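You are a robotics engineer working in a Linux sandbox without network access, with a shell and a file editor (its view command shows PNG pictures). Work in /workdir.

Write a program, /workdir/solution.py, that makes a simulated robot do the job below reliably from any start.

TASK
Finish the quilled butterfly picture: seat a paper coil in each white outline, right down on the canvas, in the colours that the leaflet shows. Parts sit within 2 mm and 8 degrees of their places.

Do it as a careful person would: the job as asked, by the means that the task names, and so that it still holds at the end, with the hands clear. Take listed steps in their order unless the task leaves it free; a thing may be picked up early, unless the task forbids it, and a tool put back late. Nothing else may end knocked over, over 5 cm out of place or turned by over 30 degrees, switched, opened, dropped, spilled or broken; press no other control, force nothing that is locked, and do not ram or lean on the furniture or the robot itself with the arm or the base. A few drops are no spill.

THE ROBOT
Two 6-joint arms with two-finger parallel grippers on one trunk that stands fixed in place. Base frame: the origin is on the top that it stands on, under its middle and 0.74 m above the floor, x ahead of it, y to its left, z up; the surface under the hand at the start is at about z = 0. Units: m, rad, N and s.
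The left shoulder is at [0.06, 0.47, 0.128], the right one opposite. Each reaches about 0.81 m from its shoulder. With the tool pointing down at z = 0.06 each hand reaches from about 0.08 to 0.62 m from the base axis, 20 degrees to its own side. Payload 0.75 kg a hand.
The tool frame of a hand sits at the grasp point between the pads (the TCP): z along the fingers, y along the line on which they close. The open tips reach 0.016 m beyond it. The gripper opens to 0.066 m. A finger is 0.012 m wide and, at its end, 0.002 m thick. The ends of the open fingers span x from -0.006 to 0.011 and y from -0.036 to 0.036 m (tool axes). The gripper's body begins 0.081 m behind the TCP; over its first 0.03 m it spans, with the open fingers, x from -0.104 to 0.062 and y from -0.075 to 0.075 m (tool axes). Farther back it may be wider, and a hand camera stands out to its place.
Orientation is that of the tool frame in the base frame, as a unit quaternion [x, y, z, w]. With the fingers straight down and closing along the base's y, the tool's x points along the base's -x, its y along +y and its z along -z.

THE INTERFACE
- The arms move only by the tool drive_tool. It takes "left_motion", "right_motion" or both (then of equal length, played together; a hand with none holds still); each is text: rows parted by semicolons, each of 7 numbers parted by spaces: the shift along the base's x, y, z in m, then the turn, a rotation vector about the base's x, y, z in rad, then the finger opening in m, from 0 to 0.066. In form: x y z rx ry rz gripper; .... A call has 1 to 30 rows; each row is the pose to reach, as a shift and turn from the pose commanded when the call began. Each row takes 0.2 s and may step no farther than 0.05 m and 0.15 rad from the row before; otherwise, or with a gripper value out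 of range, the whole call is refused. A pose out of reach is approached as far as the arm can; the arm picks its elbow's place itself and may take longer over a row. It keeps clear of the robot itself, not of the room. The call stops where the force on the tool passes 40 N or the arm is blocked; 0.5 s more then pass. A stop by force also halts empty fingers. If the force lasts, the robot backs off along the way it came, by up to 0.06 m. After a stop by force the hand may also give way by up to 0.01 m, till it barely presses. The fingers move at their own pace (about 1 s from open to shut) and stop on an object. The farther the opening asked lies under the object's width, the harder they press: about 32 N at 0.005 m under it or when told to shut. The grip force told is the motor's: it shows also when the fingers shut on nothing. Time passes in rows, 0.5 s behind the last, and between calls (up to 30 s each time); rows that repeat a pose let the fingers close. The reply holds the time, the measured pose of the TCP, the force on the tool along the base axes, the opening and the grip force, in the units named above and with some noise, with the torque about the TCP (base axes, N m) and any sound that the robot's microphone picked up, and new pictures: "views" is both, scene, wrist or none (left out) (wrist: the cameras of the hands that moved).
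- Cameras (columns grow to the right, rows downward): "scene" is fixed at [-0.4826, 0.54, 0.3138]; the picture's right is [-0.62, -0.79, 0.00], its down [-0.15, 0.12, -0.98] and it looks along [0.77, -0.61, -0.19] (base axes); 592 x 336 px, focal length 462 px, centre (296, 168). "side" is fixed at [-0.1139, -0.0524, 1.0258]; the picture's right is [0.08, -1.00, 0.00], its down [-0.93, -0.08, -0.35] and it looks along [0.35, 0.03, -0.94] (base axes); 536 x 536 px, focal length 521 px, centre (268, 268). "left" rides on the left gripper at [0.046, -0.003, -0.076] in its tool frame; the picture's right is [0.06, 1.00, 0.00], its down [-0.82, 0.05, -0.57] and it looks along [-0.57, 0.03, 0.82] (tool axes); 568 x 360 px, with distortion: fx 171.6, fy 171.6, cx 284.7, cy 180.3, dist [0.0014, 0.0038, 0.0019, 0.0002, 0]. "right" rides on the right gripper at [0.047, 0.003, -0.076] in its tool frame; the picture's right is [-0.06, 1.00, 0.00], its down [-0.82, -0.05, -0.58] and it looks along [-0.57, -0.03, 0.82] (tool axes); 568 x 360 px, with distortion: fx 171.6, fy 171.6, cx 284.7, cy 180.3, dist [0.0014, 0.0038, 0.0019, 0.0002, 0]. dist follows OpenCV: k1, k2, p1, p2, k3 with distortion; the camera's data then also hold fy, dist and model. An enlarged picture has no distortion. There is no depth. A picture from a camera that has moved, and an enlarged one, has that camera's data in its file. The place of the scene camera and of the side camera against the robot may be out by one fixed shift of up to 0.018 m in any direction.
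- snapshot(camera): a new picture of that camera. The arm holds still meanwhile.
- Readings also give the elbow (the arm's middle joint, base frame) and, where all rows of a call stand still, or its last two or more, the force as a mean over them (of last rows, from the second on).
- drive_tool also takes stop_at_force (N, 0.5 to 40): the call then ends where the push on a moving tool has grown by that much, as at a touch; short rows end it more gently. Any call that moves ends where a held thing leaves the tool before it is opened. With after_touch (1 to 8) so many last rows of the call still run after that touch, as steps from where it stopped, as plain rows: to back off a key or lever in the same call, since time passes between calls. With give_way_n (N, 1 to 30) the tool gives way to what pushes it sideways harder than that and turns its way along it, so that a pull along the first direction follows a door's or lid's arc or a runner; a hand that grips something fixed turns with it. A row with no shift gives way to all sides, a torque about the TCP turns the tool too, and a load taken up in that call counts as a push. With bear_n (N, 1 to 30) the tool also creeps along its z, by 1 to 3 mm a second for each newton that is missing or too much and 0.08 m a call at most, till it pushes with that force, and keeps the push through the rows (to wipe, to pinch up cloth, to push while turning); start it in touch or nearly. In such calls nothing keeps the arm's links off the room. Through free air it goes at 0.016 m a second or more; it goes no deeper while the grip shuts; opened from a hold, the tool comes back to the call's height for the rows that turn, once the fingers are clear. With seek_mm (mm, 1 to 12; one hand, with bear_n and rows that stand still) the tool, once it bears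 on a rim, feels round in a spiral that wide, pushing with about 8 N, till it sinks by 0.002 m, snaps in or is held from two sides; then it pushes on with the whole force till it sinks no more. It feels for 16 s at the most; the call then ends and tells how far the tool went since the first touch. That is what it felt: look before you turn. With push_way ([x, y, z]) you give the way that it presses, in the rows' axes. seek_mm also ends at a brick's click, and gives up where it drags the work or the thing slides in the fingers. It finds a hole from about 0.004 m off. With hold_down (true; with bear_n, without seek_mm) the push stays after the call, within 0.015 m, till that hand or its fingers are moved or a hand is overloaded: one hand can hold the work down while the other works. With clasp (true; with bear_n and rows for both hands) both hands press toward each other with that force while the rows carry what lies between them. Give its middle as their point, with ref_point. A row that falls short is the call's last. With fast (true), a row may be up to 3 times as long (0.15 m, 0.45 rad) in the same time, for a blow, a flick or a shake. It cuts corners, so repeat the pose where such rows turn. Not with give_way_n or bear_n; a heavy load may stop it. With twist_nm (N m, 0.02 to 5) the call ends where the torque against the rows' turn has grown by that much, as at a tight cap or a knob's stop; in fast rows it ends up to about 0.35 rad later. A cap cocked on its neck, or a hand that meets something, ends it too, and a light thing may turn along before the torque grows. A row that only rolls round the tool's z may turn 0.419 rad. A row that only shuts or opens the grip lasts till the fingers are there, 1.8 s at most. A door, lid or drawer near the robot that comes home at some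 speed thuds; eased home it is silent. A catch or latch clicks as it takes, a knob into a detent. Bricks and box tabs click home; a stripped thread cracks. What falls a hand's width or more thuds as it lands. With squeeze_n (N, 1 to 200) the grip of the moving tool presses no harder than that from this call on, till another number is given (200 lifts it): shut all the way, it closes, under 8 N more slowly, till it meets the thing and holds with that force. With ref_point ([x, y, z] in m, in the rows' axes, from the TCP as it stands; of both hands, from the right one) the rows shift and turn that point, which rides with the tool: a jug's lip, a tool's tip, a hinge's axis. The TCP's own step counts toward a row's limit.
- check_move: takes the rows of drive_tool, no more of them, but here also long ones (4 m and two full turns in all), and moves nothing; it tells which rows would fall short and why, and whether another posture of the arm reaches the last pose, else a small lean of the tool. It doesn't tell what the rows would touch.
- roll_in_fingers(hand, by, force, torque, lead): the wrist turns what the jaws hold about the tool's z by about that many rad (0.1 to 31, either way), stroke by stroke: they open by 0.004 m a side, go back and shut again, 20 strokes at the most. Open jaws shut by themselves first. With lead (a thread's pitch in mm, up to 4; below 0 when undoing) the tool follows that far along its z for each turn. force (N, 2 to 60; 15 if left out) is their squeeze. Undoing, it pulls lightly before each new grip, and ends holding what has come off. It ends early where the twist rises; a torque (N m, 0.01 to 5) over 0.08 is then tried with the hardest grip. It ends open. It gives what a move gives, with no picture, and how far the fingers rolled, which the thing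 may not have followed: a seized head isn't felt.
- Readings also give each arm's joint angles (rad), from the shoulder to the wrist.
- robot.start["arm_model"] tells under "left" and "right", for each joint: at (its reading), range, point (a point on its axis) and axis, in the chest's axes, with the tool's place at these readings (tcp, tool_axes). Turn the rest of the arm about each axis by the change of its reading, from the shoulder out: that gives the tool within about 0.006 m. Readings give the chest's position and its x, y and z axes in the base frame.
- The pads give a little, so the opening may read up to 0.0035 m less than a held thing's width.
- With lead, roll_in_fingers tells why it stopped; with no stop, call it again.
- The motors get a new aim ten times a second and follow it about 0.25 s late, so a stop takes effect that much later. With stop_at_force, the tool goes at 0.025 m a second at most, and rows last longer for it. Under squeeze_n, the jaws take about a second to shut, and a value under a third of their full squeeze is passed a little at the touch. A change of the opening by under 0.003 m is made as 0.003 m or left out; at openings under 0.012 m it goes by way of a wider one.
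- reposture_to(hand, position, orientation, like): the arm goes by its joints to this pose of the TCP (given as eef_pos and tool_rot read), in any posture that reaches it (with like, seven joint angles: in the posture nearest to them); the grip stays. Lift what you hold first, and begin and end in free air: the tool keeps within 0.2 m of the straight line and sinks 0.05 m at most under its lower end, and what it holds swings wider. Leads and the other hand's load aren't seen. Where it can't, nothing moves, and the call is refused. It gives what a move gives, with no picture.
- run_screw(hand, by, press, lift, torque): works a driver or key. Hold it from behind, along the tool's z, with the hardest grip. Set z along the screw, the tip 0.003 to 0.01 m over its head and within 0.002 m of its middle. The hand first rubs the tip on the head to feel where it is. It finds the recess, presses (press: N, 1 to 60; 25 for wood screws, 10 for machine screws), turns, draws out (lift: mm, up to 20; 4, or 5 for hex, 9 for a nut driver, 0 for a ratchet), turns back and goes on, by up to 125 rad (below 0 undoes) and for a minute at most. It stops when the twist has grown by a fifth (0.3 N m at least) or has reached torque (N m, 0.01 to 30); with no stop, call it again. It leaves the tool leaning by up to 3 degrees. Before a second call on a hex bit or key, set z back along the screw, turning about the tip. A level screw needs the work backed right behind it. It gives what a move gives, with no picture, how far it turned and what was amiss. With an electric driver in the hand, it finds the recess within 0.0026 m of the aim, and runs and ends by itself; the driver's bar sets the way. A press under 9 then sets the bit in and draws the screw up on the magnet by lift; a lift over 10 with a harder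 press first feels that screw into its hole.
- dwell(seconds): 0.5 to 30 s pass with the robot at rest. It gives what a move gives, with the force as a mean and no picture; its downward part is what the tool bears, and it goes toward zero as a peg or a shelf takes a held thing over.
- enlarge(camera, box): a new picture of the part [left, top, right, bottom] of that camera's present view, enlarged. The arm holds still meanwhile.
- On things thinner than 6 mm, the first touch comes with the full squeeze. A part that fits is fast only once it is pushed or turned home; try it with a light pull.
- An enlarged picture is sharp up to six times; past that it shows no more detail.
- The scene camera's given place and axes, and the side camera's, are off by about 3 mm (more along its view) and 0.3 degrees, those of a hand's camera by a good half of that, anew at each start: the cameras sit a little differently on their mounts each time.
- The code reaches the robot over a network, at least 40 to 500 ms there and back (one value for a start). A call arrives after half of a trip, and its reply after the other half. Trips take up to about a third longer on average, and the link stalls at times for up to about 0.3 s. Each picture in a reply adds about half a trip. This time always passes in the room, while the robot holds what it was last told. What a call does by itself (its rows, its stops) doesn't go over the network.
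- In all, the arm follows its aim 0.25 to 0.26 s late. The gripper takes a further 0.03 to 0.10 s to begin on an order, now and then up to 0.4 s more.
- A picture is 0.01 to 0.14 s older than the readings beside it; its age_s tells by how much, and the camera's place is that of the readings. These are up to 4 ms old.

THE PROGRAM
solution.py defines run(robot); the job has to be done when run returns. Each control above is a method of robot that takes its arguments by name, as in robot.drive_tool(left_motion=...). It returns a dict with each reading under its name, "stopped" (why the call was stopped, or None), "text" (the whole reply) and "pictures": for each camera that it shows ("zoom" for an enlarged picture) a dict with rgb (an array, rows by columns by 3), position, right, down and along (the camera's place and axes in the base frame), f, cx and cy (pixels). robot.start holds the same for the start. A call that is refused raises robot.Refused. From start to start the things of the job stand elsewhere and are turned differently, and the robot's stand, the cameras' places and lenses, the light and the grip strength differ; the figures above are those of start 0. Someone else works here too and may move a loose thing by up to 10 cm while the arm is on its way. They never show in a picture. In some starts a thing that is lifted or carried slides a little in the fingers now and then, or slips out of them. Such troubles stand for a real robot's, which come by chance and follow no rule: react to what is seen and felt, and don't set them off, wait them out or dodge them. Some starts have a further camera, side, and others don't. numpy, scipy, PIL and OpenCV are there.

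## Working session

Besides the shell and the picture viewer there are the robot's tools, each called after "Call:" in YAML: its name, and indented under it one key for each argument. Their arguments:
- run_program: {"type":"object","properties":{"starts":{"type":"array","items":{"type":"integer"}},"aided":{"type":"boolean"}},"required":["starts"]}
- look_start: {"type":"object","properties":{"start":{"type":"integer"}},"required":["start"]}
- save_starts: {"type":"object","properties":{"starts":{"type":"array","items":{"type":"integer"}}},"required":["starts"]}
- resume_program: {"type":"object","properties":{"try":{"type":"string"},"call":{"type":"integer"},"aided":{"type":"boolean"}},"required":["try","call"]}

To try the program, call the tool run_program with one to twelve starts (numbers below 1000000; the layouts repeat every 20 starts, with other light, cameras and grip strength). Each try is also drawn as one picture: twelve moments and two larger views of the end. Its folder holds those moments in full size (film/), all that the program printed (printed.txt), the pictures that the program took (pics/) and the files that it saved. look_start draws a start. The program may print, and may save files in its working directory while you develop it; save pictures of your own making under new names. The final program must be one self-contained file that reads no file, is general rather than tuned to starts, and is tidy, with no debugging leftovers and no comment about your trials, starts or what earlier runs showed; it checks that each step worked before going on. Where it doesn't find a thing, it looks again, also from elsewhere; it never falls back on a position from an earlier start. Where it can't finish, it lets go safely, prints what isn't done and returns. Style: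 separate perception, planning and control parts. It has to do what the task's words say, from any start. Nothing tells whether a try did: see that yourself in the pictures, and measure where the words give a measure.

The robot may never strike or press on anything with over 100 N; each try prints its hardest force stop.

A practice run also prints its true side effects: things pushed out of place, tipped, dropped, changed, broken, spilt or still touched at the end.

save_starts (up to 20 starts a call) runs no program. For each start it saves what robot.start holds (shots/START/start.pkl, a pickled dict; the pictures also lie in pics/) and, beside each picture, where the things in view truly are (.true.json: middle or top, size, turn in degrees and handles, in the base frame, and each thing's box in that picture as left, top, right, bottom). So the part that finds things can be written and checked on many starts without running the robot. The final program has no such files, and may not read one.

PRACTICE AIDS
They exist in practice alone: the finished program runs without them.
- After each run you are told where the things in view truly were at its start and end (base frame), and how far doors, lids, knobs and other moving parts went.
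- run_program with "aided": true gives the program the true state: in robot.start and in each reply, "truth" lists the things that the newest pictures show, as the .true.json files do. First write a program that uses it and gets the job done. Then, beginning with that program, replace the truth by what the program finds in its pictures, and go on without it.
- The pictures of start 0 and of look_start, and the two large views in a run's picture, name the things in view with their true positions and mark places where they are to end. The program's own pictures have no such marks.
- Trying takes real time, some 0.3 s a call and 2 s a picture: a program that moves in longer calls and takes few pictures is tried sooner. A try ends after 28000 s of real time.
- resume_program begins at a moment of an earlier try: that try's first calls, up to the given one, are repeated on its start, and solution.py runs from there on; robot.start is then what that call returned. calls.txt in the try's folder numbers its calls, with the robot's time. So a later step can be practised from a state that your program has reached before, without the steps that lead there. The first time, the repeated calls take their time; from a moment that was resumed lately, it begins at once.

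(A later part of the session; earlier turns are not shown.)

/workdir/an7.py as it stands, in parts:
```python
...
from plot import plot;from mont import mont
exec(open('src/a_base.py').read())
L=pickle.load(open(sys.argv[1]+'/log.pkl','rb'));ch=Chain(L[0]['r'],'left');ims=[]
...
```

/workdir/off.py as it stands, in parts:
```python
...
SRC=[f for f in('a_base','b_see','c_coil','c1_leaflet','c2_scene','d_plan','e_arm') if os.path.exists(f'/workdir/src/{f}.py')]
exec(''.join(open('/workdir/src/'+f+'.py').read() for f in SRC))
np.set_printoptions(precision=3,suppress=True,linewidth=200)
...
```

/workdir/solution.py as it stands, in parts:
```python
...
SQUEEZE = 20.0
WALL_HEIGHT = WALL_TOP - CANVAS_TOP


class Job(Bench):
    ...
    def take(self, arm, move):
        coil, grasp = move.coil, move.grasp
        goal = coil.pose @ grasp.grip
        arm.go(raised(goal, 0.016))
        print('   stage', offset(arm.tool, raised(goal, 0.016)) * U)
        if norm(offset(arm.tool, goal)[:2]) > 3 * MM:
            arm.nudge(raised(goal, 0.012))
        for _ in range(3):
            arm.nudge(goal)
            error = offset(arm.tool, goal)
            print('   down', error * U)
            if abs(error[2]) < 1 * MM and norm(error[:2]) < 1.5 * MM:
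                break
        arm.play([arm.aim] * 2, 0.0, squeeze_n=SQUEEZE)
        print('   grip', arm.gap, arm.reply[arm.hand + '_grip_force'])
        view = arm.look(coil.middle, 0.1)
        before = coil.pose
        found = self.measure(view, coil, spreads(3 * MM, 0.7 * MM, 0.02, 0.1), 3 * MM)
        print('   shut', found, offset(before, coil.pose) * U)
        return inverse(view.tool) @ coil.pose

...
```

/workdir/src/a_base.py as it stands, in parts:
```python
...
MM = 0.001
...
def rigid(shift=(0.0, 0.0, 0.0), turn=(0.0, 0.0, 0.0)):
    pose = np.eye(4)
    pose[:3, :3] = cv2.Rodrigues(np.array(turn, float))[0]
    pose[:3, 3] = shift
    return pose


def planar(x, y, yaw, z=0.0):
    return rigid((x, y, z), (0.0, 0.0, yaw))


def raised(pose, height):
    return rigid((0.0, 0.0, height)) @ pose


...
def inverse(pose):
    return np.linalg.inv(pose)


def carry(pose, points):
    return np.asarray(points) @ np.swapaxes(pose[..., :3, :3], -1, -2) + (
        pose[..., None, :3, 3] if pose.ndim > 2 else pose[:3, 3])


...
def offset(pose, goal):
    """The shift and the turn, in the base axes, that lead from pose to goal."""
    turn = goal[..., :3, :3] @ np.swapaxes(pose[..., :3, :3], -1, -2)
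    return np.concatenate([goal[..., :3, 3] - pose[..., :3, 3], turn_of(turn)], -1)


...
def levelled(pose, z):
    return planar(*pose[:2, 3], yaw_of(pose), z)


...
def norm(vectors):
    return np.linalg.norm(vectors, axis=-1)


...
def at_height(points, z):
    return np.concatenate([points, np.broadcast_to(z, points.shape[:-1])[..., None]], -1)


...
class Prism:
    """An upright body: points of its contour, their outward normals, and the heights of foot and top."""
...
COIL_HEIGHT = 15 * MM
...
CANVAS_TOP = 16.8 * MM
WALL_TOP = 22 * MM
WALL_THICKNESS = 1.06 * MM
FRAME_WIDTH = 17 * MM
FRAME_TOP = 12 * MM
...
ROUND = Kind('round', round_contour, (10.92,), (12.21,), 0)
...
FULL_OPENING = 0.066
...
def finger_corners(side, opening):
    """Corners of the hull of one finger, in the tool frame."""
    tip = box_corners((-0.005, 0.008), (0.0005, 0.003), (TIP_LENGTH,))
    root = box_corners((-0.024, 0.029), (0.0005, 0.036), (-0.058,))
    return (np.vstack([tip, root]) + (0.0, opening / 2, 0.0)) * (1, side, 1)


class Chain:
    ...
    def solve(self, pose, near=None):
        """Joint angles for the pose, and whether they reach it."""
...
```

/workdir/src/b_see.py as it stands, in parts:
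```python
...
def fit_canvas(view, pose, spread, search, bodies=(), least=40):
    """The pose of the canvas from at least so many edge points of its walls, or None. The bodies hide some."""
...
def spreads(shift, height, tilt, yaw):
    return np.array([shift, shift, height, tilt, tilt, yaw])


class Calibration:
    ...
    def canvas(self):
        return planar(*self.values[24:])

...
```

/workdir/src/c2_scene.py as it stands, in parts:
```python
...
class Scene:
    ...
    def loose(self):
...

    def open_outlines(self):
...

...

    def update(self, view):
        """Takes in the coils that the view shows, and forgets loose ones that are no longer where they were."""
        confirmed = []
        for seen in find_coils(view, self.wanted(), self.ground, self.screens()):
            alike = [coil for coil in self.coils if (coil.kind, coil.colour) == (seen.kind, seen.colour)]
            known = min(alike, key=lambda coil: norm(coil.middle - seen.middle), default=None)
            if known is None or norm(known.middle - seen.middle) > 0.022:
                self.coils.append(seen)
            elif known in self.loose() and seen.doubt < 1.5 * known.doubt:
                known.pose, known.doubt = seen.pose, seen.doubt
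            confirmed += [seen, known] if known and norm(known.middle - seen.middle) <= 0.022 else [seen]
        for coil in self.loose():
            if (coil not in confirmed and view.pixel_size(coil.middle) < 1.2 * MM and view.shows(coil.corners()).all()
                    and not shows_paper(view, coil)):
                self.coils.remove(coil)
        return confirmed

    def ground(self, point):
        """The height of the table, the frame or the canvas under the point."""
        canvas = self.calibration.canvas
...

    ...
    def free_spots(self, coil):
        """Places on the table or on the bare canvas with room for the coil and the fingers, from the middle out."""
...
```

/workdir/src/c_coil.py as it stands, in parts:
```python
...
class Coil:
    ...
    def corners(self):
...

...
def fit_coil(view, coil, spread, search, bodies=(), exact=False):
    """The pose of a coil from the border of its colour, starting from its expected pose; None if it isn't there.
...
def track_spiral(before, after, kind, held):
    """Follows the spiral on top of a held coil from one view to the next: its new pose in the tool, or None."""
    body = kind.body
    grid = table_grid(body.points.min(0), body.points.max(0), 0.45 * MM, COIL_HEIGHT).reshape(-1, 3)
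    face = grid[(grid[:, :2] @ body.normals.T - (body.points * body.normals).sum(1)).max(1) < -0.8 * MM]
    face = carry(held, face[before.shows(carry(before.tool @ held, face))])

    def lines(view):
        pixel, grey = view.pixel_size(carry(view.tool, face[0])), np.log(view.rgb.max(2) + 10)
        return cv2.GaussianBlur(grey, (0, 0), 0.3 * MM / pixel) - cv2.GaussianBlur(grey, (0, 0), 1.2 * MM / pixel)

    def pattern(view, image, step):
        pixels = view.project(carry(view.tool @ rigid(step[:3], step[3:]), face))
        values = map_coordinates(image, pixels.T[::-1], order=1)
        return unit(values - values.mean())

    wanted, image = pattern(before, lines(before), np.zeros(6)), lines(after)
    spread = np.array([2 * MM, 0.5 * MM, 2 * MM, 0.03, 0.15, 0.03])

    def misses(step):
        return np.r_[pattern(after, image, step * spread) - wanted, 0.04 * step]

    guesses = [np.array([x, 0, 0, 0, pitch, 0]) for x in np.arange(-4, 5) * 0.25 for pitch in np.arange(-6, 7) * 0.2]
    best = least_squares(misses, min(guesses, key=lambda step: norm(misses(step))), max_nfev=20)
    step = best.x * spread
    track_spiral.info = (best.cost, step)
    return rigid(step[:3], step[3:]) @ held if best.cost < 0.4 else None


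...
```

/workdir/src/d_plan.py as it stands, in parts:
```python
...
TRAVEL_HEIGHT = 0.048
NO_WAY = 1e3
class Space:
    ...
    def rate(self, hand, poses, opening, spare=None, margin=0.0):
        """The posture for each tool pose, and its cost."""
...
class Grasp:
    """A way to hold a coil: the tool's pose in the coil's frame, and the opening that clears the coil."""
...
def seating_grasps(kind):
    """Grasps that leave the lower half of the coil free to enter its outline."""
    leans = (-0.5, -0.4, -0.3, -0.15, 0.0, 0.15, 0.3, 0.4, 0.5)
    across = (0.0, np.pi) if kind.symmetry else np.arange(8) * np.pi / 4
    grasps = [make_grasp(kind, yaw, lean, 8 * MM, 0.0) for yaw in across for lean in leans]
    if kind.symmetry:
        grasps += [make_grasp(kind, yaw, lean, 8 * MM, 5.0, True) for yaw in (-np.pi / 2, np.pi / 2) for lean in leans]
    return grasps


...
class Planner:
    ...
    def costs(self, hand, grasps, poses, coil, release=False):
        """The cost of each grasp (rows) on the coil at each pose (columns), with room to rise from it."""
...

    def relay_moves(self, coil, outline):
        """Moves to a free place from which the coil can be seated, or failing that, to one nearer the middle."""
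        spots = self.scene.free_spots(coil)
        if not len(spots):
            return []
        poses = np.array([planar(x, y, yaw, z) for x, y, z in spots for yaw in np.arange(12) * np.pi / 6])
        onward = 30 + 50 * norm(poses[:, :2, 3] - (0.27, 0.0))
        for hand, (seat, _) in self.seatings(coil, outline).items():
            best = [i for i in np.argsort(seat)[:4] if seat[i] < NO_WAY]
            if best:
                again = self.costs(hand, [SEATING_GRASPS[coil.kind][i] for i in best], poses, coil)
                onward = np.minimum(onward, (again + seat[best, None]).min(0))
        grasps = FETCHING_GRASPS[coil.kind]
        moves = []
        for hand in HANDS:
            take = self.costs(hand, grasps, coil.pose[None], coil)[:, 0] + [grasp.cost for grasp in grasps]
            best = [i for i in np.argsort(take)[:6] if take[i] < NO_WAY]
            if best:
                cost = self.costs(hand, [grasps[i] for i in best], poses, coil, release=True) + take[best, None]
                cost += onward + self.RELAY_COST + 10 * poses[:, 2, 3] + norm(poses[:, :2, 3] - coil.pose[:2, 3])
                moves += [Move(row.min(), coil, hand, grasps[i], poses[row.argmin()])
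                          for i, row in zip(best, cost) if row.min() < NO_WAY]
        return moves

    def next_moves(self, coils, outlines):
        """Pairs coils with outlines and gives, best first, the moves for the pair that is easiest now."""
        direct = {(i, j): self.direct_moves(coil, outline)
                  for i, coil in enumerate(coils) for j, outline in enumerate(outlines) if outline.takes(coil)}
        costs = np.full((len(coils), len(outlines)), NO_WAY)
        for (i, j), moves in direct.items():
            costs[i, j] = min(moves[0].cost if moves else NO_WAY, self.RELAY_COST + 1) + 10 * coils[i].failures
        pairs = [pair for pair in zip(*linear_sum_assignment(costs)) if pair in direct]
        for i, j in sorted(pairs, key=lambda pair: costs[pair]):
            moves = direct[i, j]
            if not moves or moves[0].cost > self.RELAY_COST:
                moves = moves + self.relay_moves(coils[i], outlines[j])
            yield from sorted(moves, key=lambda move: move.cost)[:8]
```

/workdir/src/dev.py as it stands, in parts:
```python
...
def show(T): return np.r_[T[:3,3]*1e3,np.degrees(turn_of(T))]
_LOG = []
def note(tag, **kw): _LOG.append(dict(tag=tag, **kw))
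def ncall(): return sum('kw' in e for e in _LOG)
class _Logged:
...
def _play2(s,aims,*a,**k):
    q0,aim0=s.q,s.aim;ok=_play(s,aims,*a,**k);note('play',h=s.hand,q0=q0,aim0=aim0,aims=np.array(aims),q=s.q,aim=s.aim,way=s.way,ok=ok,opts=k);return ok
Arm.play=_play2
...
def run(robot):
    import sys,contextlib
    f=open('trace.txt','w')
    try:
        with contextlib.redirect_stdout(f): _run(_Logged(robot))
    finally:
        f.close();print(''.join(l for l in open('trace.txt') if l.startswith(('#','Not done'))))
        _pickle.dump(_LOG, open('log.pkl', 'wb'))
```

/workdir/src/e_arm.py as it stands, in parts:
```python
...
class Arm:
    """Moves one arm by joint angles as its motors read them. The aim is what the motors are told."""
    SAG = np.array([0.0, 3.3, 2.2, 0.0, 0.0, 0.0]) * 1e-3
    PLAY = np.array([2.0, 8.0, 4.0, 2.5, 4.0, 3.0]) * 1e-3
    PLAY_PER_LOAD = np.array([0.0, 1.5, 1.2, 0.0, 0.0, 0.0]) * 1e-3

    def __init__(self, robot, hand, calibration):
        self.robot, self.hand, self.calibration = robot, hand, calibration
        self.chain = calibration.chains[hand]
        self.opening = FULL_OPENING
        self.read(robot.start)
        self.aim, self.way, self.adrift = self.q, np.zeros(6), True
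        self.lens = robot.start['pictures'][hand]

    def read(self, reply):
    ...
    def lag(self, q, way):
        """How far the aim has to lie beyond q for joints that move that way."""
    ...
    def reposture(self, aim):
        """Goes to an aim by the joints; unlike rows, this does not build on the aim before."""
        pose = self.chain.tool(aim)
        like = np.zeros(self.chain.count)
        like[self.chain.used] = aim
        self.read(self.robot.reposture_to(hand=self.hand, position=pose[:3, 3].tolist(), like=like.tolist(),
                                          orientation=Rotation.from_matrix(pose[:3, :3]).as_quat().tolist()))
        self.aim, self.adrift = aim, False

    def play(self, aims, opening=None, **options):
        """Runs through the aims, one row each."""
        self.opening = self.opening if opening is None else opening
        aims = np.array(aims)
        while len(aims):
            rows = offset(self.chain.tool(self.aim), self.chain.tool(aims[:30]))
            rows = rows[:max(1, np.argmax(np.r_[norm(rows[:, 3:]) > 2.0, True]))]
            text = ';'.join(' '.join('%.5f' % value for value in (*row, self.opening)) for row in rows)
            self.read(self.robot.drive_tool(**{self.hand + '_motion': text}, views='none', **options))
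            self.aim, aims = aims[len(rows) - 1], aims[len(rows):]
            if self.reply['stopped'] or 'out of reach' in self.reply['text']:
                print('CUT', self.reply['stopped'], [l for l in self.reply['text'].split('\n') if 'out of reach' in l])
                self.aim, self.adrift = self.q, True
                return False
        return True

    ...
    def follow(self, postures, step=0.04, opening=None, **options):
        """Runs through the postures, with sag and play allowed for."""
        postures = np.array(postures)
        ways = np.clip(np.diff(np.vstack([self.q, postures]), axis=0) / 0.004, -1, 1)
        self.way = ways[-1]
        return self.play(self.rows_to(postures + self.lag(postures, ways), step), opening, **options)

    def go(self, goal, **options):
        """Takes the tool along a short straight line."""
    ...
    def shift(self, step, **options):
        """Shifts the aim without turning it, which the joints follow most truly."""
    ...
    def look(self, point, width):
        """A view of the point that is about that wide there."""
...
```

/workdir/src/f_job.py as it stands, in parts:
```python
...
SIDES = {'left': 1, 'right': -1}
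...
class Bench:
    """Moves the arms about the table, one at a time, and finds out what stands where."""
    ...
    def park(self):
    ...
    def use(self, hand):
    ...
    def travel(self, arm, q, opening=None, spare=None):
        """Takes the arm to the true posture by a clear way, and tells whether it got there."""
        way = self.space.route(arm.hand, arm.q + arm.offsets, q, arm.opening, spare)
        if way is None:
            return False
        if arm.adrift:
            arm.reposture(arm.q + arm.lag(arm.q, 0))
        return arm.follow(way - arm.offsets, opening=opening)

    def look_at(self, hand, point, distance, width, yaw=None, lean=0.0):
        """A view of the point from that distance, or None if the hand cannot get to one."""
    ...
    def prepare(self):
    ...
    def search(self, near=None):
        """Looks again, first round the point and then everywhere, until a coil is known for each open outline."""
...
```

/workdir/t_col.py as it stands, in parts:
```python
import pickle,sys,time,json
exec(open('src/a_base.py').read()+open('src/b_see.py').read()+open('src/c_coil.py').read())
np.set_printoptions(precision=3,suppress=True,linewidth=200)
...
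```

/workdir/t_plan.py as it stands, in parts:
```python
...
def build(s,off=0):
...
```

```bash
cd /workdir && ls runs | tail -8; d=$(ls -d runs/024_* | head -1); ls $d; cat $d/trace.txt | head -90; cat /tmp/e3.py; tail -5 $d/calls.txt | cut -c1-200
```

```text
022_start18
022_start8
023_start11
023_start8
024_start11
024_start3
024_start7
024_start8
calls.txt
film
film.png
log.pkl
pics
printed.txt
solution.py
trace.txt
===== 48 left round yellow 0.11249999999999999 0 [   2.12    0.     24.57   -0.   -171.41   -0.  ]
   approach True [-6.03 -0.64 -2.28  0.01 -0.18 -0.  ]
   stage [-0.42 -0.03  0.64  0.24 -0.27 -0.2 ]
   down [ 0.99 -0.15 -0.52 -0.16  0.21  0.18]
   grip 0.0207 17.1
   shut True [-0.69  0.59 -0.28 -0.23 -0.36 -0.  ]
 -- 55 tilt -0.3 1.5
   load True [ 0.28  0.93  1.    1.19  0.15 -0.  ] 0.0207
   canvas 150 0.99 [-0.78  0.35 -0.51 -0.   -0.19  0.2 ]
   load True [ 0.18  0.23  0.61  0.67  0.05 -0.  ] 0.0207
   canvas 115 1.0 [ 0.34 -0.44 -0.1  -0.    0.07 -0.25]
    hover  [ 7.45  2.94 13.86] [ 0.93 11.82  0.31] [2.1, -6.4, 2.2]
    low    [ 7.37  1.6  12.87] [ 0.41 11.81  0.36] [0.5, -1.5, 1.6]
    dip    [6.5  0.06 7.7 ] [-0.2  11.77  0.29] [1.4, -1.8, 3.3]
    dip2   [6.25 0.61 2.33] [-0.15 11.67  0.25] [0.2, -0.9, 3.2]
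    slide  [11.78  0.34  2.34] [-0.4  12.05 -0.39] [-4.4, 9.1, -0.8]
    level  [11.94  0.26 -0.78] [-0.17  0.83 -0.28] [-0.1, -6.4, 13.2]
   load True [-0.05 -0.89 -0.51 -0.65 -0.46  0.  ] 0.0207
   canvas 123 0.98 [ 0.72  0.24 -0.16  0.03 -0.04  0.  ]
    seen   [10.86 -0.58 -1.09] [-0.95  0.64 -0.29] [-0.1, -6.4, 13.2]
 -- 68 plain 0.0 -0.0
   load True [-0.17  1.18  1.2   1.36  0.14  0.  ] 0.0207
   canvas 124 0.99 [0.06 0.49 0.41 0.05 0.02 0.05]
    hover  [11.78  1.58 15.06] [ 1.35 -0.44 -0.17] [-1.0, 5.0, 1.8]
    low    [11.86  0.17  9.31] [ 1.3  -0.33 -0.19] [-0.5, 1.8, 3.4]
    down   [10.78 -0.39  0.01] [ 1.2  -0.36 -0.34] [1.5, -0.3, 9.1]
   load True [ 0.12 -0.06  0.22  0.24 -0.21 -0.  ] 0.0207
   canvas 121 0.99 [-0.11 -0.05 -0.46  0.02 -0.06 -0.04]
    seen   [11.   -0.46  0.73] [ 1.37 -0.57 -0.29] [1.5, -0.3, 9.1]
 -- 77 tilt -1.5 -0.0
   load True [ 0.03  0.21 -0.2  -0.19  0.07  0.  ] 0.0207
   canvas 128 1.0 [-0.06 -0.42  0.23 -0.02  0.06 -0.05]
    hover  [ 6.64  0.52 15.98] [-0.08 11.94  0.3 ] [1.2, -0.1, 4.4]
    low    [5.95 0.58 8.68] [-0.08 11.95  0.34] [1.7, -1.6, 3.1]
    dip    [5.31 0.07 2.28] [-0.08 11.96  0.22] [1.8, -1.0, 5.7]
    slide  [11.1  -0.14  1.7 ] [-0.28 12.24 -0.34] [-5.5, 10.4, 0.0]
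    level  [11.44 -0.71 -0.11] [-0.01  0.65 -0.1 ] [-0.9, -2.0, 13.0]
   load True [-0.1  -0.29  0.19  0.18 -0.   -0.  ] 0.0207
   canvas 138 1.0 [ 0.28 -0.2  -0.14  0.    0.08  0.14]
    seen   [11.05 -0.7   0.25] [ 0.14  0.52 -0.25] [-0.9, -2.0, 13.0]
 -- 88 plain 0.0 -0.0
   load True [ 0.03  0.59  0.61  0.65 -0.21  0.  ] 0.0207
   canvas 143 1.0 [ 0.08  0.08  0.36  0.03  0.   -0.02]
    hover  [11.56  1.   16.1 ] [ 0.71 -0.53  0.15] [0.5, 0.4, 2.5]
    low    [10.91 -1.08  8.27] [ 0.55 -0.46  0.03] [0.9, -0.4, 2.8]
    down   [10.92  0.09  0.46] [ 0.56 -0.44  0.06] [2.2, -4.0, 12.6]
   load True [-0.01 -0.52 -0.34 -0.37  0.09 -0.  ] 0.0207
   canvas 124 0.99 [-0.33  0.04 -0.36  0.03 -0.05 -0.01]
    seen   [11.05 -0.53  0.43] [ 0.21 -0.19  0.06] [2.2, -4.0, 12.6]
 -- 97 tilt -0.0 0.0
   load True [ 0.1   0.34 -0.23 -0.2  -0.03  0.  ] 0.0207
   canvas 128 1.0 [-0.05  0.06 -0.06 -0.06  0.04 -0.05]
    hover  [ 6.95 -0.58 15.82] [-0.14 11.9   0.02] [1.2, -1.2, 2.7]
    low    [7.13 0.8  7.82] [-0.13 11.92  0.04] [0.1, -0.9, 4.0]
    dip    [7.16 0.17 1.96] [-0.18 11.77 -0.  ] [0.8, -0.5, 3.9]
    slide  [11.44 -0.3   2.45] [ 0.01 12.48 -0.1 ] [-6.3, 9.4, 0.0]
    level  [12.08 -0.28  0.31] [-0.54  0.5  -0.  ] [1.5, -11.5, 0.4]
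   load True [-0.37 -0.94 -0.6  -0.72  0.33  0.  ] 0.0207
   canvas 138 1.0 [ 0.35 -0.23 -0.07 -0.    0.05  0.1 ]
    seen   [11.18 -0.76 -0.31] [-1.14  0.98 -0.11] [1.5, -11.5, 0.4]
# round left ['tilt1.5:-0.8', 'plain0.0:0.9', 'tilt1.5:0.5', 'plain0.0:0.4', 'tilt0.0:0.2']
   canvas 183 1.0 [ 0.29 -0.21 -0.11  0.05 -0.13 -0.21]
   final [ 0.02 -0.2   0.95 -1.83  2.85  0.13]
===== 108 left petal purple 0.0 2 [  1.   0.  24.   0. 180.   0.]
   approach False [0. 0. 0. 0. 0. 0.]
===== 113 left petal purple 0.0 2 [  1.   0.  24.   0. 180.   0.]
   approach True [ 0.03 -1.24 -1.7   0.   -0.01 -2.16]
   stage [-0.21 -0.46 -0.68 -0.25  0.07 -0.17]
   down [ 0.08  0.49 -0.76  0.08  0.21  0.35]
   grip 0.0242 16.2
   shut True [-0.94 -0.4  -0.37 -0.63  0.15  0.5 ]
 -- 120 tilt -0.5 -1.4
   load True [ 0.46  0.01  0.88 -0.1   0.26 -0.16] 0.0242
   canvas 53 1.0 [ 0.26  0.04 -0.61 -0.01 -0.   -0.03]
   load True [-0.33  0.2   0.03  0.17 -0.51  0.41] 0.0242
   NO CANVAS
    hover  [27.39 -1.69 15.8 ] [-0.25  8.31  0.54] [0.8, -0.7, 3.7]
    low    [28.48 -1.19  8.99] [-0.24  8.3   0.5 ] [0.6, -0.9, 2.6]
    dip    [28.66 -1.56  2.39] [-0.23  8.28  0.34] [0.8, -0.2, 2.7]
    slide  [34.09 -1.6   0.15] [0.14 8.15 0.31] [5.2, -12.2, -2.6]
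    level  [35.86 -0.68  2.16] [ 0.45  0.1  -0.19] [-3.6, 9.2, -0.4]
   load True [ 0.26 -0.15  0.92 -0.44  0.86 -0.45] 0.0242
   NO CANVAS
    seen   [35.6  -0.79  3.56] [ 0.89 -0.76 -0.64] [-3.6, 9.2, -0.4]
 -- 132 plain 0.0 0.0
   load True [ 0.31  0.03  0.04 -0.05  0.55  0.2 ] 0.0242
   NO CANVAS
    hover  [31.36 -0.75 16.01] [ 0.27 -0.26  0.21] [1.1, -0.5, 2.7]
    low    [32.55  0.42  8.1 ] [ 0.28 -0.27  0.17] [0.9, -1.5, 2.9]
    down   [33.43  0.39  0.71] [ 0.29 -0.29  0.12] [1.1, -2.3, 11.1]
exec(open('/workdir/off.py').read())
KK={k.name:k for k in KINDS};ims=[]
for run in ('024_start8','024_start11','024_start3','024_start7'):
    L,cal,V=looks(run);n=0;E={}
    for e in L[1:]:
        if 'kw' in e: n+=1;E[n]=dict(call=e)
        if e['tag'] in('coil','canvas'): E[n][e['tag']]=e
    for line in open(f'runs/{run}/trace.txt'):
        if line.startswith(' --') and 'plain' in line:
            n0=int(line.split()[1]);n=min(k for k in V if k>n0);m=min(k for k in V if k>n);v=V[n];e=E[n]['coil']
            if e['pose'] is None: continue
            k=KK[e['kind']];c=Coil(k,e['colour'],e['pose']);g=fit_coil(v,c,spreads(3*MM,1.5*MM,.05,.1),2*MM,exact=True);held=inverse(v.tool)@g.pose
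            f=fit_canvas(v,v.canvas,spreads(1.5*MM,1*MM,.004,.004),3*MM,E[n]['canvas']['bodies'],12)
            w=V[m];t=time.time();h2=track_spiral(v,w,k,held);t=time.time()-t
            out=''
            for h in(held,h2):
                if h is None: out+=' none';continue
                P=w.tool@h;o=min((f.pose@p for kk,p in PATTERN if kk is k),key=lambda p:norm(p[:3,3]-P[:3,3]))
                d=inverse(o)@P;z=carry(d,at_height(k.body.points,0.))[:,2]*1e3
                out+=' | xy %5.1f %5.1f foot %5.1f..%4.1f'%(*d[:2,3]*1e3,z.min(),z.max())
            print('%-7s %3d %-5s'%(run[4:],m,k.name),out,'cost %.2f'%track_spiral.info[0],(track_spiral.info[1]*U).round(1),'%.2fs'%t)
            if h2 is None or z.max()>1.5: ims.append(w.rgb.copy());cv2.putText(ims[-1],run[4:]+' %d'%m,(5,20),0,.7,(255,255,255),2)
save('a',ims,3,.8)
294 370.8 s enlarge
295 372.2 s drive_tool
296 373.5 s drive_tool
297 373.6 s enlarge
298 378.0 s drive_tool
```

View /workdir/start0/pics/000_side.png

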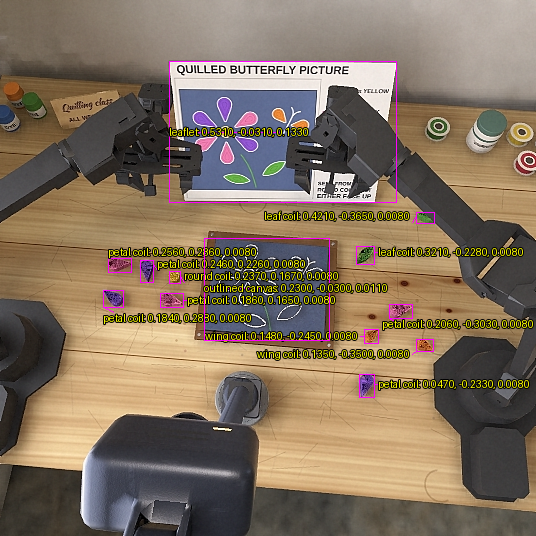

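```bash
cd /workdir && mkdir -p old && cp -r src old/src_ctx3 && mv src/x*.py old/ && python3 - <<'EOF'
import re
def sub(f,a,b,n=1):
    s=open(f).read(); assert a in s,(f,a); open(f,'w').write(s.replace(a,b,n))
sub('src/a_base.py',"WALL_THICKNESS = 1.06 * MM","WALL_HEIGHT = WALL_TOP - CANVAS_TOP\nWALL_THICKNESS = 1.06 * MM")
sub('src/c_coil.py',"    track_spiral.info = (best.cost, step)\n","    track_spiral.info = (best.cost, step)  #D\n")
# arm
s=open('src/e_arm.py').read()
s=s.replace("self.aim, self.way, self.adrift = self.q, np.zeros(6), True","self.aim = self.q")
s=s.replace("        self.aim, self.adrift = aim, False\n","        self.aim = aim\n")
s=s.replace("""                print('CUT', self.reply['stopped'], [l for l in self.reply['text'].split('\\n') if 'out of reach' in l])
                self.aim, self.adrift = self.q, True
""","""                print('# CUT', ncall(), self.reply['stopped'], [l for l in self.reply['text'].split('\\n') if 'out of reach' in l])  #D
                self.reposture(self.q + self.lag(self.q, 0))
""")
s=s.replace('"""Runs through the aims, one row each."""','"""Runs through the aims, one row each, and tells whether it got to the last."""')
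s=s.replace("        self.way = ways[-1]\n","")
s=re.sub(r"    def nudge\(self, goal\):.*?(?=    def shift)","",s,flags=re.S)
s=re.sub(r"    def shift\(self, step, \*\*options\):.*?(?=    def look)",'''    def shift(self, step):
        """Shifts the aim without turning it. The joints follow this most truly where they keep their direction."""
        parts = np.linspace(0, 1, int(norm(step) / 0.005) + 2)[1:]
        poses = np.array([rigid(part * step) for part in parts]) @ self.chain.tool(self.aim)
        return self.play(self.chain.solve(poses, self.aim)[0])

    def rise(self, height):
        return self.go(raised(self.tool, height))

    def grip(self, opening):
        self.play([self.aim] * 2, opening, squeeze_n=self.SQUEEZE)

''',s,flags=re.S)
s=s.replace("    PLAY_PER_LOAD = np.array([0.0, 1.5, 1.2, 0.0, 0.0, 0.0]) * 1e-3\n","    PLAY_PER_LOAD = np.array([0.0, 1.5, 1.2, 0.0, 0.0, 0.0]) * 1e-3\n    SQUEEZE = 20.0\n")
open('src/e_arm.py','w').write(s)
sub('src/f_job.py',"""        if arm.adrift:
            arm.reposture(arm.q + arm.lag(arm.q, 0))
""","")
s=open('src/d_plan.py').read()
s=s.replace('''    def next_moves(self, coils, outlines):
        """Pairs coils with outlines and gives, best first, the moves for the pair that is easiest now."""''','''    def resting_place(self, hand, grasp, coil):
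        """A free place near the held coil at which the hand can put it down, or None."""
        poses = self.free_poses(coil)
        cost = self.costs(hand, [grasp], poses, coil, release=True)[0]
        cost += 10 * poses[:, 2, 3] + 5 * norm(poses[:, :2, 3] - coil.pose[:2, 3])
        return poses[cost.argmin()] if cost.min() < NO_WAY else None

    def next_move(self, coils, outlines):
        """Pairs coils with outlines and gives a move for the pair that is easiest now, or None.

        With each failure on a coil, the next best move for it is taken."""''')
s=s.replace('''            yield from sorted(moves, key=lambda move: move.cost)[:8]''','''            if moves:
                moves = sorted(moves, key=lambda move: move.cost)[:8]
                return moves[coils[i].failures % len(moves)]
        return None''')
s=s.replace('''        spots = self.scene.free_spots(coil)
        if not len(spots):
            return []
        poses = np.array([planar(x, y, yaw, z) for x, y, z in spots for yaw in np.arange(12) * np.pi / 6])
''','''        poses = self.free_poses(coil)
''')
s=s.replace('''    def relay_moves(self''','''    def free_poses(self, coil):
        return np.array([planar(x, y, yaw, z) for x, y, z in self.scene.free_spots(coil)
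                         for yaw in np.arange(12) * np.pi / 6])

    def relay_moves(self''')
s=s.replace("yaw, lean, 8 * MM,","yaw, lean, 8.5 * MM,")
open('src/d_plan.py','w').write(s)
EOF
cat > src/g_work.py <<'EOF'


# ======================================================================================================
# Control: moving one coil
# ======================================================================================================

APPROACH_HEIGHT = 0.04
HOVER_HEIGHT = WALL_HEIGHT + 10 * MM
# Where the coil is aimed, in the frame of its outline, on the first and on later attempts to seat it.
SEATING_AIMS = MM * np.array([(0, 0), (0, 0), (-0.6, 0), (0.6, 0), (0, 0.6), (0, -0.6)])


class Lost(Exception):
    """The coil is no longer where it was, on the table or in the fingers."""


class Transfer:
    """Carries out one move, and checks each step of it."""

    def __init__(self, bench, planner, move):
        self.bench, self.planner, self.move = bench, planner, move
        self.scene, self.space = bench.scene, bench.space
        self.arm, self.coil = bench.use(move.hand), move.coil
        self.source = self.coil.pose
        self.canvas = bench.calibration.canvas
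        self.held = None

    def run(self):
        """Tells whether the move went as planned, or has only to be planned anew."""
        if not self.approach():
            return False
        if self.has_moved():
            return True
        if not self.take():
            return False
        if self.move.outline is None:
            self.set_down(self.move.goal)
            return True
        if self.seat():
            self.release()
            return self.confirm()
        self.put_aside()
        return False

    def measure(self, view, spread, search, exact=False):
        """Updates the coil's pose from the view, and tells whether the view shows it."""
        others = [other.corners() for other in self.scene.coils
                  if other is not self.coil and (exact or other.colour == self.coil.colour)]
        fit = fit_coil(view, self.coil, spread, search, others, exact)
        note('coil', kind=self.coil.kind.name, colour=self.coil.colour, before=self.coil.pose, pose=fit and fit.pose, tool=view.tool, spread=spread, search=search, bodies=others, exact=exact)  #D
        print('   ', ncall(), 'fit', fit and (fit.visible, round(fit.share, 2)), fit and offset(self.coil.pose, fit.pose) * U)  #D
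        if fit:
            self.coil.pose = fit.pose
        return fit is not None

    def measure_lying(self, search):
        """Looks at the coil before it is taken. On the canvas it may lie higher and askew, on a wall."""
        view = self.arm.look(self.coil.middle, 0.16)
        uneven = self.scene.ground(self.coil.middle) > FRAME_TOP / 2
        spread = spreads(search, 3 * MM, 0.1, 0.15) if uneven else spreads(search, 0.5 * MM, 0.005, 0.15)
        if not self.measure(view, spread, search):
            raise Lost
        self.coil.pose = levelled(self.coil.pose, self.coil.middle[2] - COIL_HEIGHT / 2)

    def has_moved(self):
        change = offset(self.source, self.coil.pose)
        return norm(change[:2]) > 9 * MM or abs(change[5]) > 0.25

    def approach(self):
        """Brings the open hand over the coil."""
        arm, grasp = self.arm, self.move.grasp
        goal = self.coil.pose @ grasp.grip
        above = arm.chain.solve(raised(goal, APPROACH_HEIGHT), arm.chain.solve(goal)[0])[0]
        if not self.bench.travel(arm, above, grasp.opening):
            return False
        self.measure_lying(6 * MM)
        return True

    def reach(self):
        """Lowers the open fingers round the coil, and tells whether they got there."""
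        arm, grip = self.arm, self.move.grasp.grip
        arm.go(raised(self.coil.pose @ grip, 0.018))
        self.measure_lying(3 * MM)
        goal = self.coil.pose @ grip
        error = offset(arm.tool, goal)
        print('    stage', error * U)  #D
        if norm(error[:2]) > 4.5 * MM or norm(error[3:]) > 0.1:
            return False
        arm.shift(error[:3] + (0.0, 0.0, 7 * MM))
        for _ in range(2):
            arm.shift(offset(arm.tool, goal)[:3])
            error = offset(arm.tool, goal)
            print('    down', error * U)  #D
            if error[2] > -1 * MM:
                break
        return abs(error[2]) < 2 * MM and norm(error[:2]) < 3 * MM

    def take(self):
        """Grips the coil and lifts it."""
        arm, coil = self.arm, self.coil
        for _ in range(3):
            if self.reach():
                break
            arm.rise(APPROACH_HEIGHT - offset(coil.pose @ self.move.grasp.grip, arm.tool)[2])
        else:
            return False
        self.source = coil.pose
        arm.grip(0.0)
        print('    grip', arm.gap, arm.reply[arm.hand + '_grip_force'])  #D
        if arm.gap < 0.6 * coil.kind.width:
            self.release()
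            raise Lost
        self.measure(arm.look(coil.middle, 0.1), spreads(3 * MM, 0.7 * MM, 0.02, 0.1), 3 * MM)
        self.held = inverse(arm.tool) @ coil.pose
        self.lift()
        return True

    def check_grip(self):
        self.coil.pose = self.arm.tool @ self.held
        if self.arm.gap < 0.6 * self.coil.kind.width:
            print('# DROP', ncall(), show(self.coil.pose))  #D
            self.held = None
            raise Lost

    def lift(self):
        self.arm.rise(max(TRAVEL_HEIGHT - (self.arm.tool @ self.held)[2, 3], 0.01))
        self.check_grip()

    def bring(self, goal):
        """Carries the coil to the place high over the goal, and tells whether it got there."""
        tool = goal @ inverse(self.held)
        q, cost = self.space.rate(self.arm.hand, raised(tool, TRAVEL_HEIGHT - goal[2, 3])[None], self.arm.gap, self.coil)
        arrived = cost[0] < NO_WAY and self.bench.travel(self.arm, q[0], spare=self.coil)
        self.check_grip()
        return arrived

    def lower(self, goal, height):
        """Shifts the coil's middle to that height over where the goal has it."""
        middle = (self.coil.kind.centre, 0.0, 0.0)
        self.arm.shift(carry(raised(goal, height), middle) - carry(self.arm.tool @ self.held, middle))
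        print('    lower', show(inverse(goal) @ self.arm.tool @ self.held), self.arm.reply[self.arm.hand + '_force'])  #D

    def refit_canvas(self, view):
        """Takes the canvas as this view shows it, since it has play in its frame and the calibration is not exact."""
        fit = fit_canvas(view, self.canvas, spreads(1.5 * MM, 1 * MM, 0.004, 0.004), 2.5 * MM, self.scene.tops(), 12)
        note('canvas', before=self.canvas, pose=fit and fit.pose, bodies=self.scene.tops())  #D
        print('    canvas', fit and (fit.visible, round(fit.share, 2)), fit and offset(self.canvas @ inverse(fit.pose) @ rigid(fit.pivot), rigid(fit.pivot)) * U)  #D
        if fit:
            self.canvas = fit.pose

    def measure_held(self):
        """Measures the held coil and the canvas under it in one view, which it gives; None if the coil isn't seen."""
        self.check_grip()
        view = self.arm.look(self.coil.middle, 0.12)
        if not self.measure(view, spreads(3 * MM, 1.5 * MM, 0.05, 0.1), 2.5 * MM, exact=True):
            self.measure(view, spreads(5 * MM, 3 * MM, 0.2, 0.1), 7 * MM)
            if not self.measure(view, spreads(3 * MM, 1.5 * MM, 0.05, 0.1), 2.5 * MM, exact=True):
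                return None
        self.held = inverse(view.tool) @ self.coil.pose
        self.refit_canvas(view)
        return view

    def tip_height(self):
        """How far the fingers end above the coil's foot."""
        return min(carry(inverse(self.held), finger_corners(side, self.arm.gap))[:, 2].min() for side in (-1, 1))

    def seat(self):
        """Lines the coil up and lowers it, again and again until it has gone right down into its outline."""
        arm, kind = self.arm, self.coil.kind
        place = inverse(self.canvas) @ self.move.goal
        for aim in SEATING_AIMS:
            print('  --', ncall(), aim * 1e3)  #D
            if not (self.bring(self.canvas @ place) and self.measure_held()) or self.tip_height() < 4.5 * MM:
                return False
            aimed = place @ rigid((*aim, 0.0))
            arm.go(raised(self.canvas @ aimed, HOVER_HEIGHT) @ inverse(self.held))
            view = self.measure_held()
            error = offset(self.coil.pose, self.canvas @ aimed)
            print('    hover', error * U, 'tips %.1f' % (self.tip_height() * 1e3))  #D
            if view and norm(error[:2]) < 3.5 * MM and norm(error[3:5]) < 0.05 and abs(error[5]) < 0.025:
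                self.lower(self.canvas @ aimed, WALL_HEIGHT + 3 * MM)
                self.lower(self.canvas @ aimed, -2 * MM)
                if self.is_down(view, self.canvas @ place):
                    return True
            else: STAT.append('h')  #D
            self.lift()
        return False

    def is_down(self, before, goal):
        """Whether the held coil's foot is on the canvas all round, or as near it as the fingers let it get."""
        self.check_grip()
        view = self.arm.look(self.coil.middle, 0.12)
        held = track_spiral(before, view, self.coil.kind, self.held)
        if held is None:
            STAT.append('t')  #D
            return False
        self.held, self.coil.pose = held, view.tool @ held
        foot = carry(inverse(goal) @ self.coil.pose, at_height(self.coil.kind.body.points, 0.0))
        print('   ', ncall(), 'contact', show(inverse(goal) @ self.coil.pose), 'foot %.1f..%.1f' % (foot[:, 2].min() * 1e3, foot[:, 2].max() * 1e3), 'cost %.2f' % track_spiral.info[0], track_spiral.info[1] * U)  #D
        STAT.append('%.1f' % (foot[:, 2].max() * 1e3))  #D
        return foot[:, 2].max() < 1.5 * MM + max(WALL_HEIGHT - self.tip_height(), 0.0)

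    def release(self):
        self.arm.grip(min(max(self.arm.gap, self.coil.kind.width) + 0.009, FULL_OPENING))
        self.held = None
        self.arm.rise(APPROACH_HEIGHT)

    def confirm(self):
        """Looks at the coil that was let go in its outline."""
        outline = self.move.outline
        self.coil.pose = self.move.goal
        view = self.arm.look(self.coil.middle, 0.14)
        self.refit_canvas(view)
        note('confirm', outline=self.scene.outlines.index(outline), canvas=self.canvas, colours=[o.colour if o.coil or o is outline else None for o in self.scene.outlines])  #D
        outline.coil = self.coil
        return True

    def set_down(self, goal):
        if not self.bring(goal):
            goal = self.source
            self.bring(goal)
        self.arm.go(raised(goal, 0.016) @ inverse(self.held))
        self.lower(goal, 6 * MM)
        self.lower(goal, -1.5 * MM)
        self.check_grip()
        self.release()
        self.coil.pose = goal
        self.measure_lying(6 * MM)

    def put_aside(self):
        """Puts the coil down on a free place, to be taken afresh."""
        grasp = Grasp(inverse(self.held), self.move.grasp.opening, 0.0)
        goal = self.planner.resting_place(self.arm.hand, grasp, self.coil)
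        self.set_down(self.source if goal is None else goal)


# ======================================================================================================
# The job
# ======================================================================================================

class Job:
    MOST_MOVES = 45

    def __init__(self, robot):
        self.bench = Bench(robot)
        self.scene = self.bench.scene
        self.planner = Planner(self.scene, self.bench.space)
        self.transfer = None

    def next_move(self):
        """The leaflet asks for the round coil first."""
        outlines = self.scene.open_outlines()
        first = [outline for outline in outlines if outline.kind is ROUND]
        return self.planner.next_move(self.scene.loose(), first) or self.planner.next_move(self.scene.loose(), outlines)

    def carry_out(self, move):
        print('=====', ncall(), move.hand, move.coil.kind.name, move.coil.colour, 'cost %.2f' % move.cost, move.outline and self.scene.outlines.index(move.outline), show(move.coil.pose), show(move.grasp.grip))  #D
        STAT.append('| %d %s%s' % (ncall(), move.coil.kind.name[0], self.scene.outlines.index(move.outline) if move.outline else '>'))  #D
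        self.transfer = Transfer(self.bench, self.planner, move)
        try:
            if not self.transfer.run():
                STAT.append('FAIL')  #D
                move.coil.failures += 1
        except Lost:
            STAT.append('LOST')  #D
            self.scene.coils.remove(move.coil)
            self.bench.search(move.coil.middle)

    def inspect(self):
        hand = self.bench.active.hand
        centre = self.bench.calibration.canvas[:3, 3] + (0.0, 0.0, WALL_TOP)
        for yaw, lean in ((0.0, 0.75), (-1.5, 0.75), (0.0, 0.0)):
            view = self.bench.look_at(hand, centre, 0.22, 0.3, yaw * SIDES[hand], lean)
            note('inspect', colours=[o.colour if o.coil else None for o in self.scene.outlines])  #D

    def run(self):
        self.bench.prepare()
        self.bench.search()
        for _ in range(self.MOST_MOVES):
            move = self.next_move()
            if move is None:
                break
            self.carry_out(move)
        self.inspect()
        self.bench.park()


def run(robot):
    job = Job(robot)
    try:
        job.run()
    except (Unfinished, robot.Refused) as trouble:
        print('Not done: %s.' % trouble)
    for outline in job.scene.open_outlines():
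        print('Not done: a %s outline has no coil.' % outline.kind.name)
EOF
python3 - <<'EOF'
def sub(f,a,b,n=1):
    s=open(f).read(); assert a in s,(f,a); open(f,'w').write(s.replace(a,b,n))
sub('/workdir/src/c2_scene.py','''    def update(self, view):''','''    def tops(self):
        """The parts of the coils that rise over the walls of the outlines."""
        parts = [(coil, np.clip(WALL_TOP + 3 * MM - coil.pose[2, 3], 0.0, COIL_HEIGHT)) for coil in self.coils]
        return [carry(coil.pose, Prism(coil.kind.body.points, None, foot, COIL_HEIGHT).corners()) for coil, foot in parts]

    def update(self, view):''')
sub('/workdir/src/dev.py',"_LOG = []\n","_LOG = []\nSTAT = []\n")
sub('/workdir/src/dev.py',",way=s.way","")
sub('/workdir/src/dev.py',"        f.close();","        f.write('# '+' '.join(STAT)+' || %d calls\\n'%ncall());f.close();")
sub('/workdir/off.py',"exec(''.join(","exec('from builtins import *\\n'+''.join(")
EOF
cat > build.sh <<'EOF'
#!/bin/sh
# ./build.sh [extra files]  -> development build;  ./build.sh final -> clean build
cd /workdir
P="src/a_base.py src/b_see.py src/c_coil.py src/c1_leaflet.py src/c2_scene.py src/d_plan.py src/e_arm.py src/f_job.py src/g_work.py"
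if [ "$1" = final ]; then cat $P | grep -v '#D$' > solution.py; else cat $P "$@" src/dev.py > solution.py; fi
python3 -m py_compile solution.py
EOF
./build.sh && python3 -m pyflakes solution.py 2>/dev/null | head
```

```text
(no output)
```

Call:
run_program:
  starts: [0,8]

```text
start 0: the program ran to its end; ended at 449 s after 318 calls; force stops 0; side effects: none; picture: runs/025_start0/film.png
truly, at the start (base frame, m): round coil middle [0.237, 0.167, 0.008], turned 118.0 degrees; petal coil middle [0.256, 0.286, 0.008], turned 100.0 degrees; petal coil middle [0.184, 0.288, 0.008], turned -119.0 degrees; petal coil middle [0.047, -0.233, 0.008], turned -14.0 degrees; petal coil middle [0.186, 0.165, 0.008], turned 78.0 degrees; petal coil middle [0.206, -0.303, 0.008], turned 108.0 degrees; petal coil middle [0.246, 0.226, 0.008], turned 13.0 degrees; leaf coil middle [0.321, -0.228, 0.008], turned 139.0 degrees; leaf coil middle [0.421, -0.365, 0.008], turned -98.0 degrees; wing coil middle [0.148, -0.245, 0.008], turned 134.0 degrees; wing coil middle [0.135, -0.35, 0.008], turned 63.0 degrees; leaflet middle [0.531, -0.031, 0.133], turned -86.0 degrees; outlined canvas middle [0.23, -0.03, 0.011], turned -90.0 degrees; dye tub middle [0.66, 0.27, 0.027], turned -105.0 degrees
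truly, at the end (base frame, m): round coil middle [0.251, 0.012, 0.025], turned 28.0 degrees; petal coil middle [0.209, 0.012, 0.025], turned -179.0 degrees; petal coil middle [0.272, 0.048, 0.025], turned 60.0 degrees; petal coil middle [0.23, -0.025, 0.025], turned -119.0 degrees; petal coil middle [0.273, -0.024, 0.025], turned -60.0 degrees; petal coil middle [0.23, 0.047, 0.025], turned 120.0 degrees; petal coil middle [0.294, 0.012, 0.025], turned 0.0 degrees; leaf coil middle [0.154, -0.006, 0.025], turned 80.0 degrees; leaf coil middle [0.178, -0.077, 0.025], turned 125.0 degrees; wing coil middle [0.265, -0.123, 0.025], turned -90.0 degrees; wing coil middle [0.283, -0.086, 0.025], turned 40.0 degrees; ribbon reel middle [0.575, -0.59, 0.011], turned -90.0 degrees; varnish tub middle [0.63, -0.49, 0.04], turned -90.0 degrees; quilling class sign middle [0.63, 0.42, 0.036], turned -74.0 degrees; dye tub middle [0.585, 0.605, 0.027], turned -60.0 degrees; dye tub middle [0.625, 0.55, 0.027], turned -100.0 degrees
# | 49 r0 | 52 r0 -1.1 | 71 p2 | 73 p2 -0.2 | 92 p1 LOST | 98 p3 -0.7 | 118 p1 -0.8 | 139 l9 -0.6 | 160 p4 1.0 | 179 w8 0.1 | 199 p5 -0.1 | 219 w7 -1.3 | 239 p6 0.1 | 259 l> | 275 l10 4.6 2.4 -0.6 || 318 calls

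start 8: the program ran to its end; ended at 399 s after 291 calls; force stops 0; side effects: none; picture: runs/025_start8/film.png
truly, at the start (base frame, m): round coil middle [0.366, 0.119, 0.008], turned 112.0 degrees; petal coil middle [0.541, 0.17, 0.008], turned 34.0 degrees; petal coil middle [0.302, 0.112, 0.008], turned 60.0 degrees; petal coil middle [0.211, -0.257, 0.008], turned -8.0 degrees; petal coil middle [0.294, 0.186, 0.008], turned 133.0 degrees; petal coil middle [0.342, -0.519, 0.008], turned 39.0 degrees; petal coil middle [0.521, 0.064, 0.008], turned -91.0 degrees; leaf coil middle [0.497, -0.195, 0.008], turned 2.0 degrees; leaf coil middle [0.49, -0.303, 0.008], turned 141.0 degrees; wing coil middle [0.393, -0.332, 0.008], turned 114.0 degrees; wing coil middle [0.28, -0.334, 0.008], turned -20.0 degrees; outlined canvas middle [0.33, -0.08, 0.011], turned -90.0 degrees; leaflet middle [0.67, -0.102, 0.133], turned -93.0 degrees
truly, at the end (base frame, m): round coil middle [0.351, -0.037, 0.025], turned 66.0 degrees; petal coil middle [0.331, -0.001, 0.025], turned 120.0 degrees; petal coil middle [0.372, -0.001, 0.025], turned 60.0 degrees; petal coil middle [0.393, -0.037, 0.025], turned 1.0 degrees; petal coil middle [0.31, -0.037, 0.025], turned 180.0 degrees; petal coil middle [0.372, -0.073, 0.025], turned -60.0 degrees; petal coil middle [0.331, -0.074, 0.025], turned -120.0 degrees; leaf coil middle [0.277, -0.125, 0.025], turned -55.0 degrees; leaf coil middle [0.255, -0.054, 0.025], turned 80.0 degrees; wing coil middle [0.382, -0.136, 0.025], turned 40.0 degrees; wing coil middle [0.365, -0.172, 0.025], turned -90.0 degrees; outlined canvas middle [0.329, -0.079, 0.011], turned -90.0 degrees
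# | 47 r0 -0.6 | 67 w7 -0.3 | 88 l9 -0.6 | 108 l10 -0.4 | 127 w8 -0.0 | 146 p2 0.2 | 165 p1 -0.7 | 188 p3 0.9 | 209 p5 0.5 | 228 p4 1.6 0.4 | 256 p6 2.9 -0.2 || 291 calls
```

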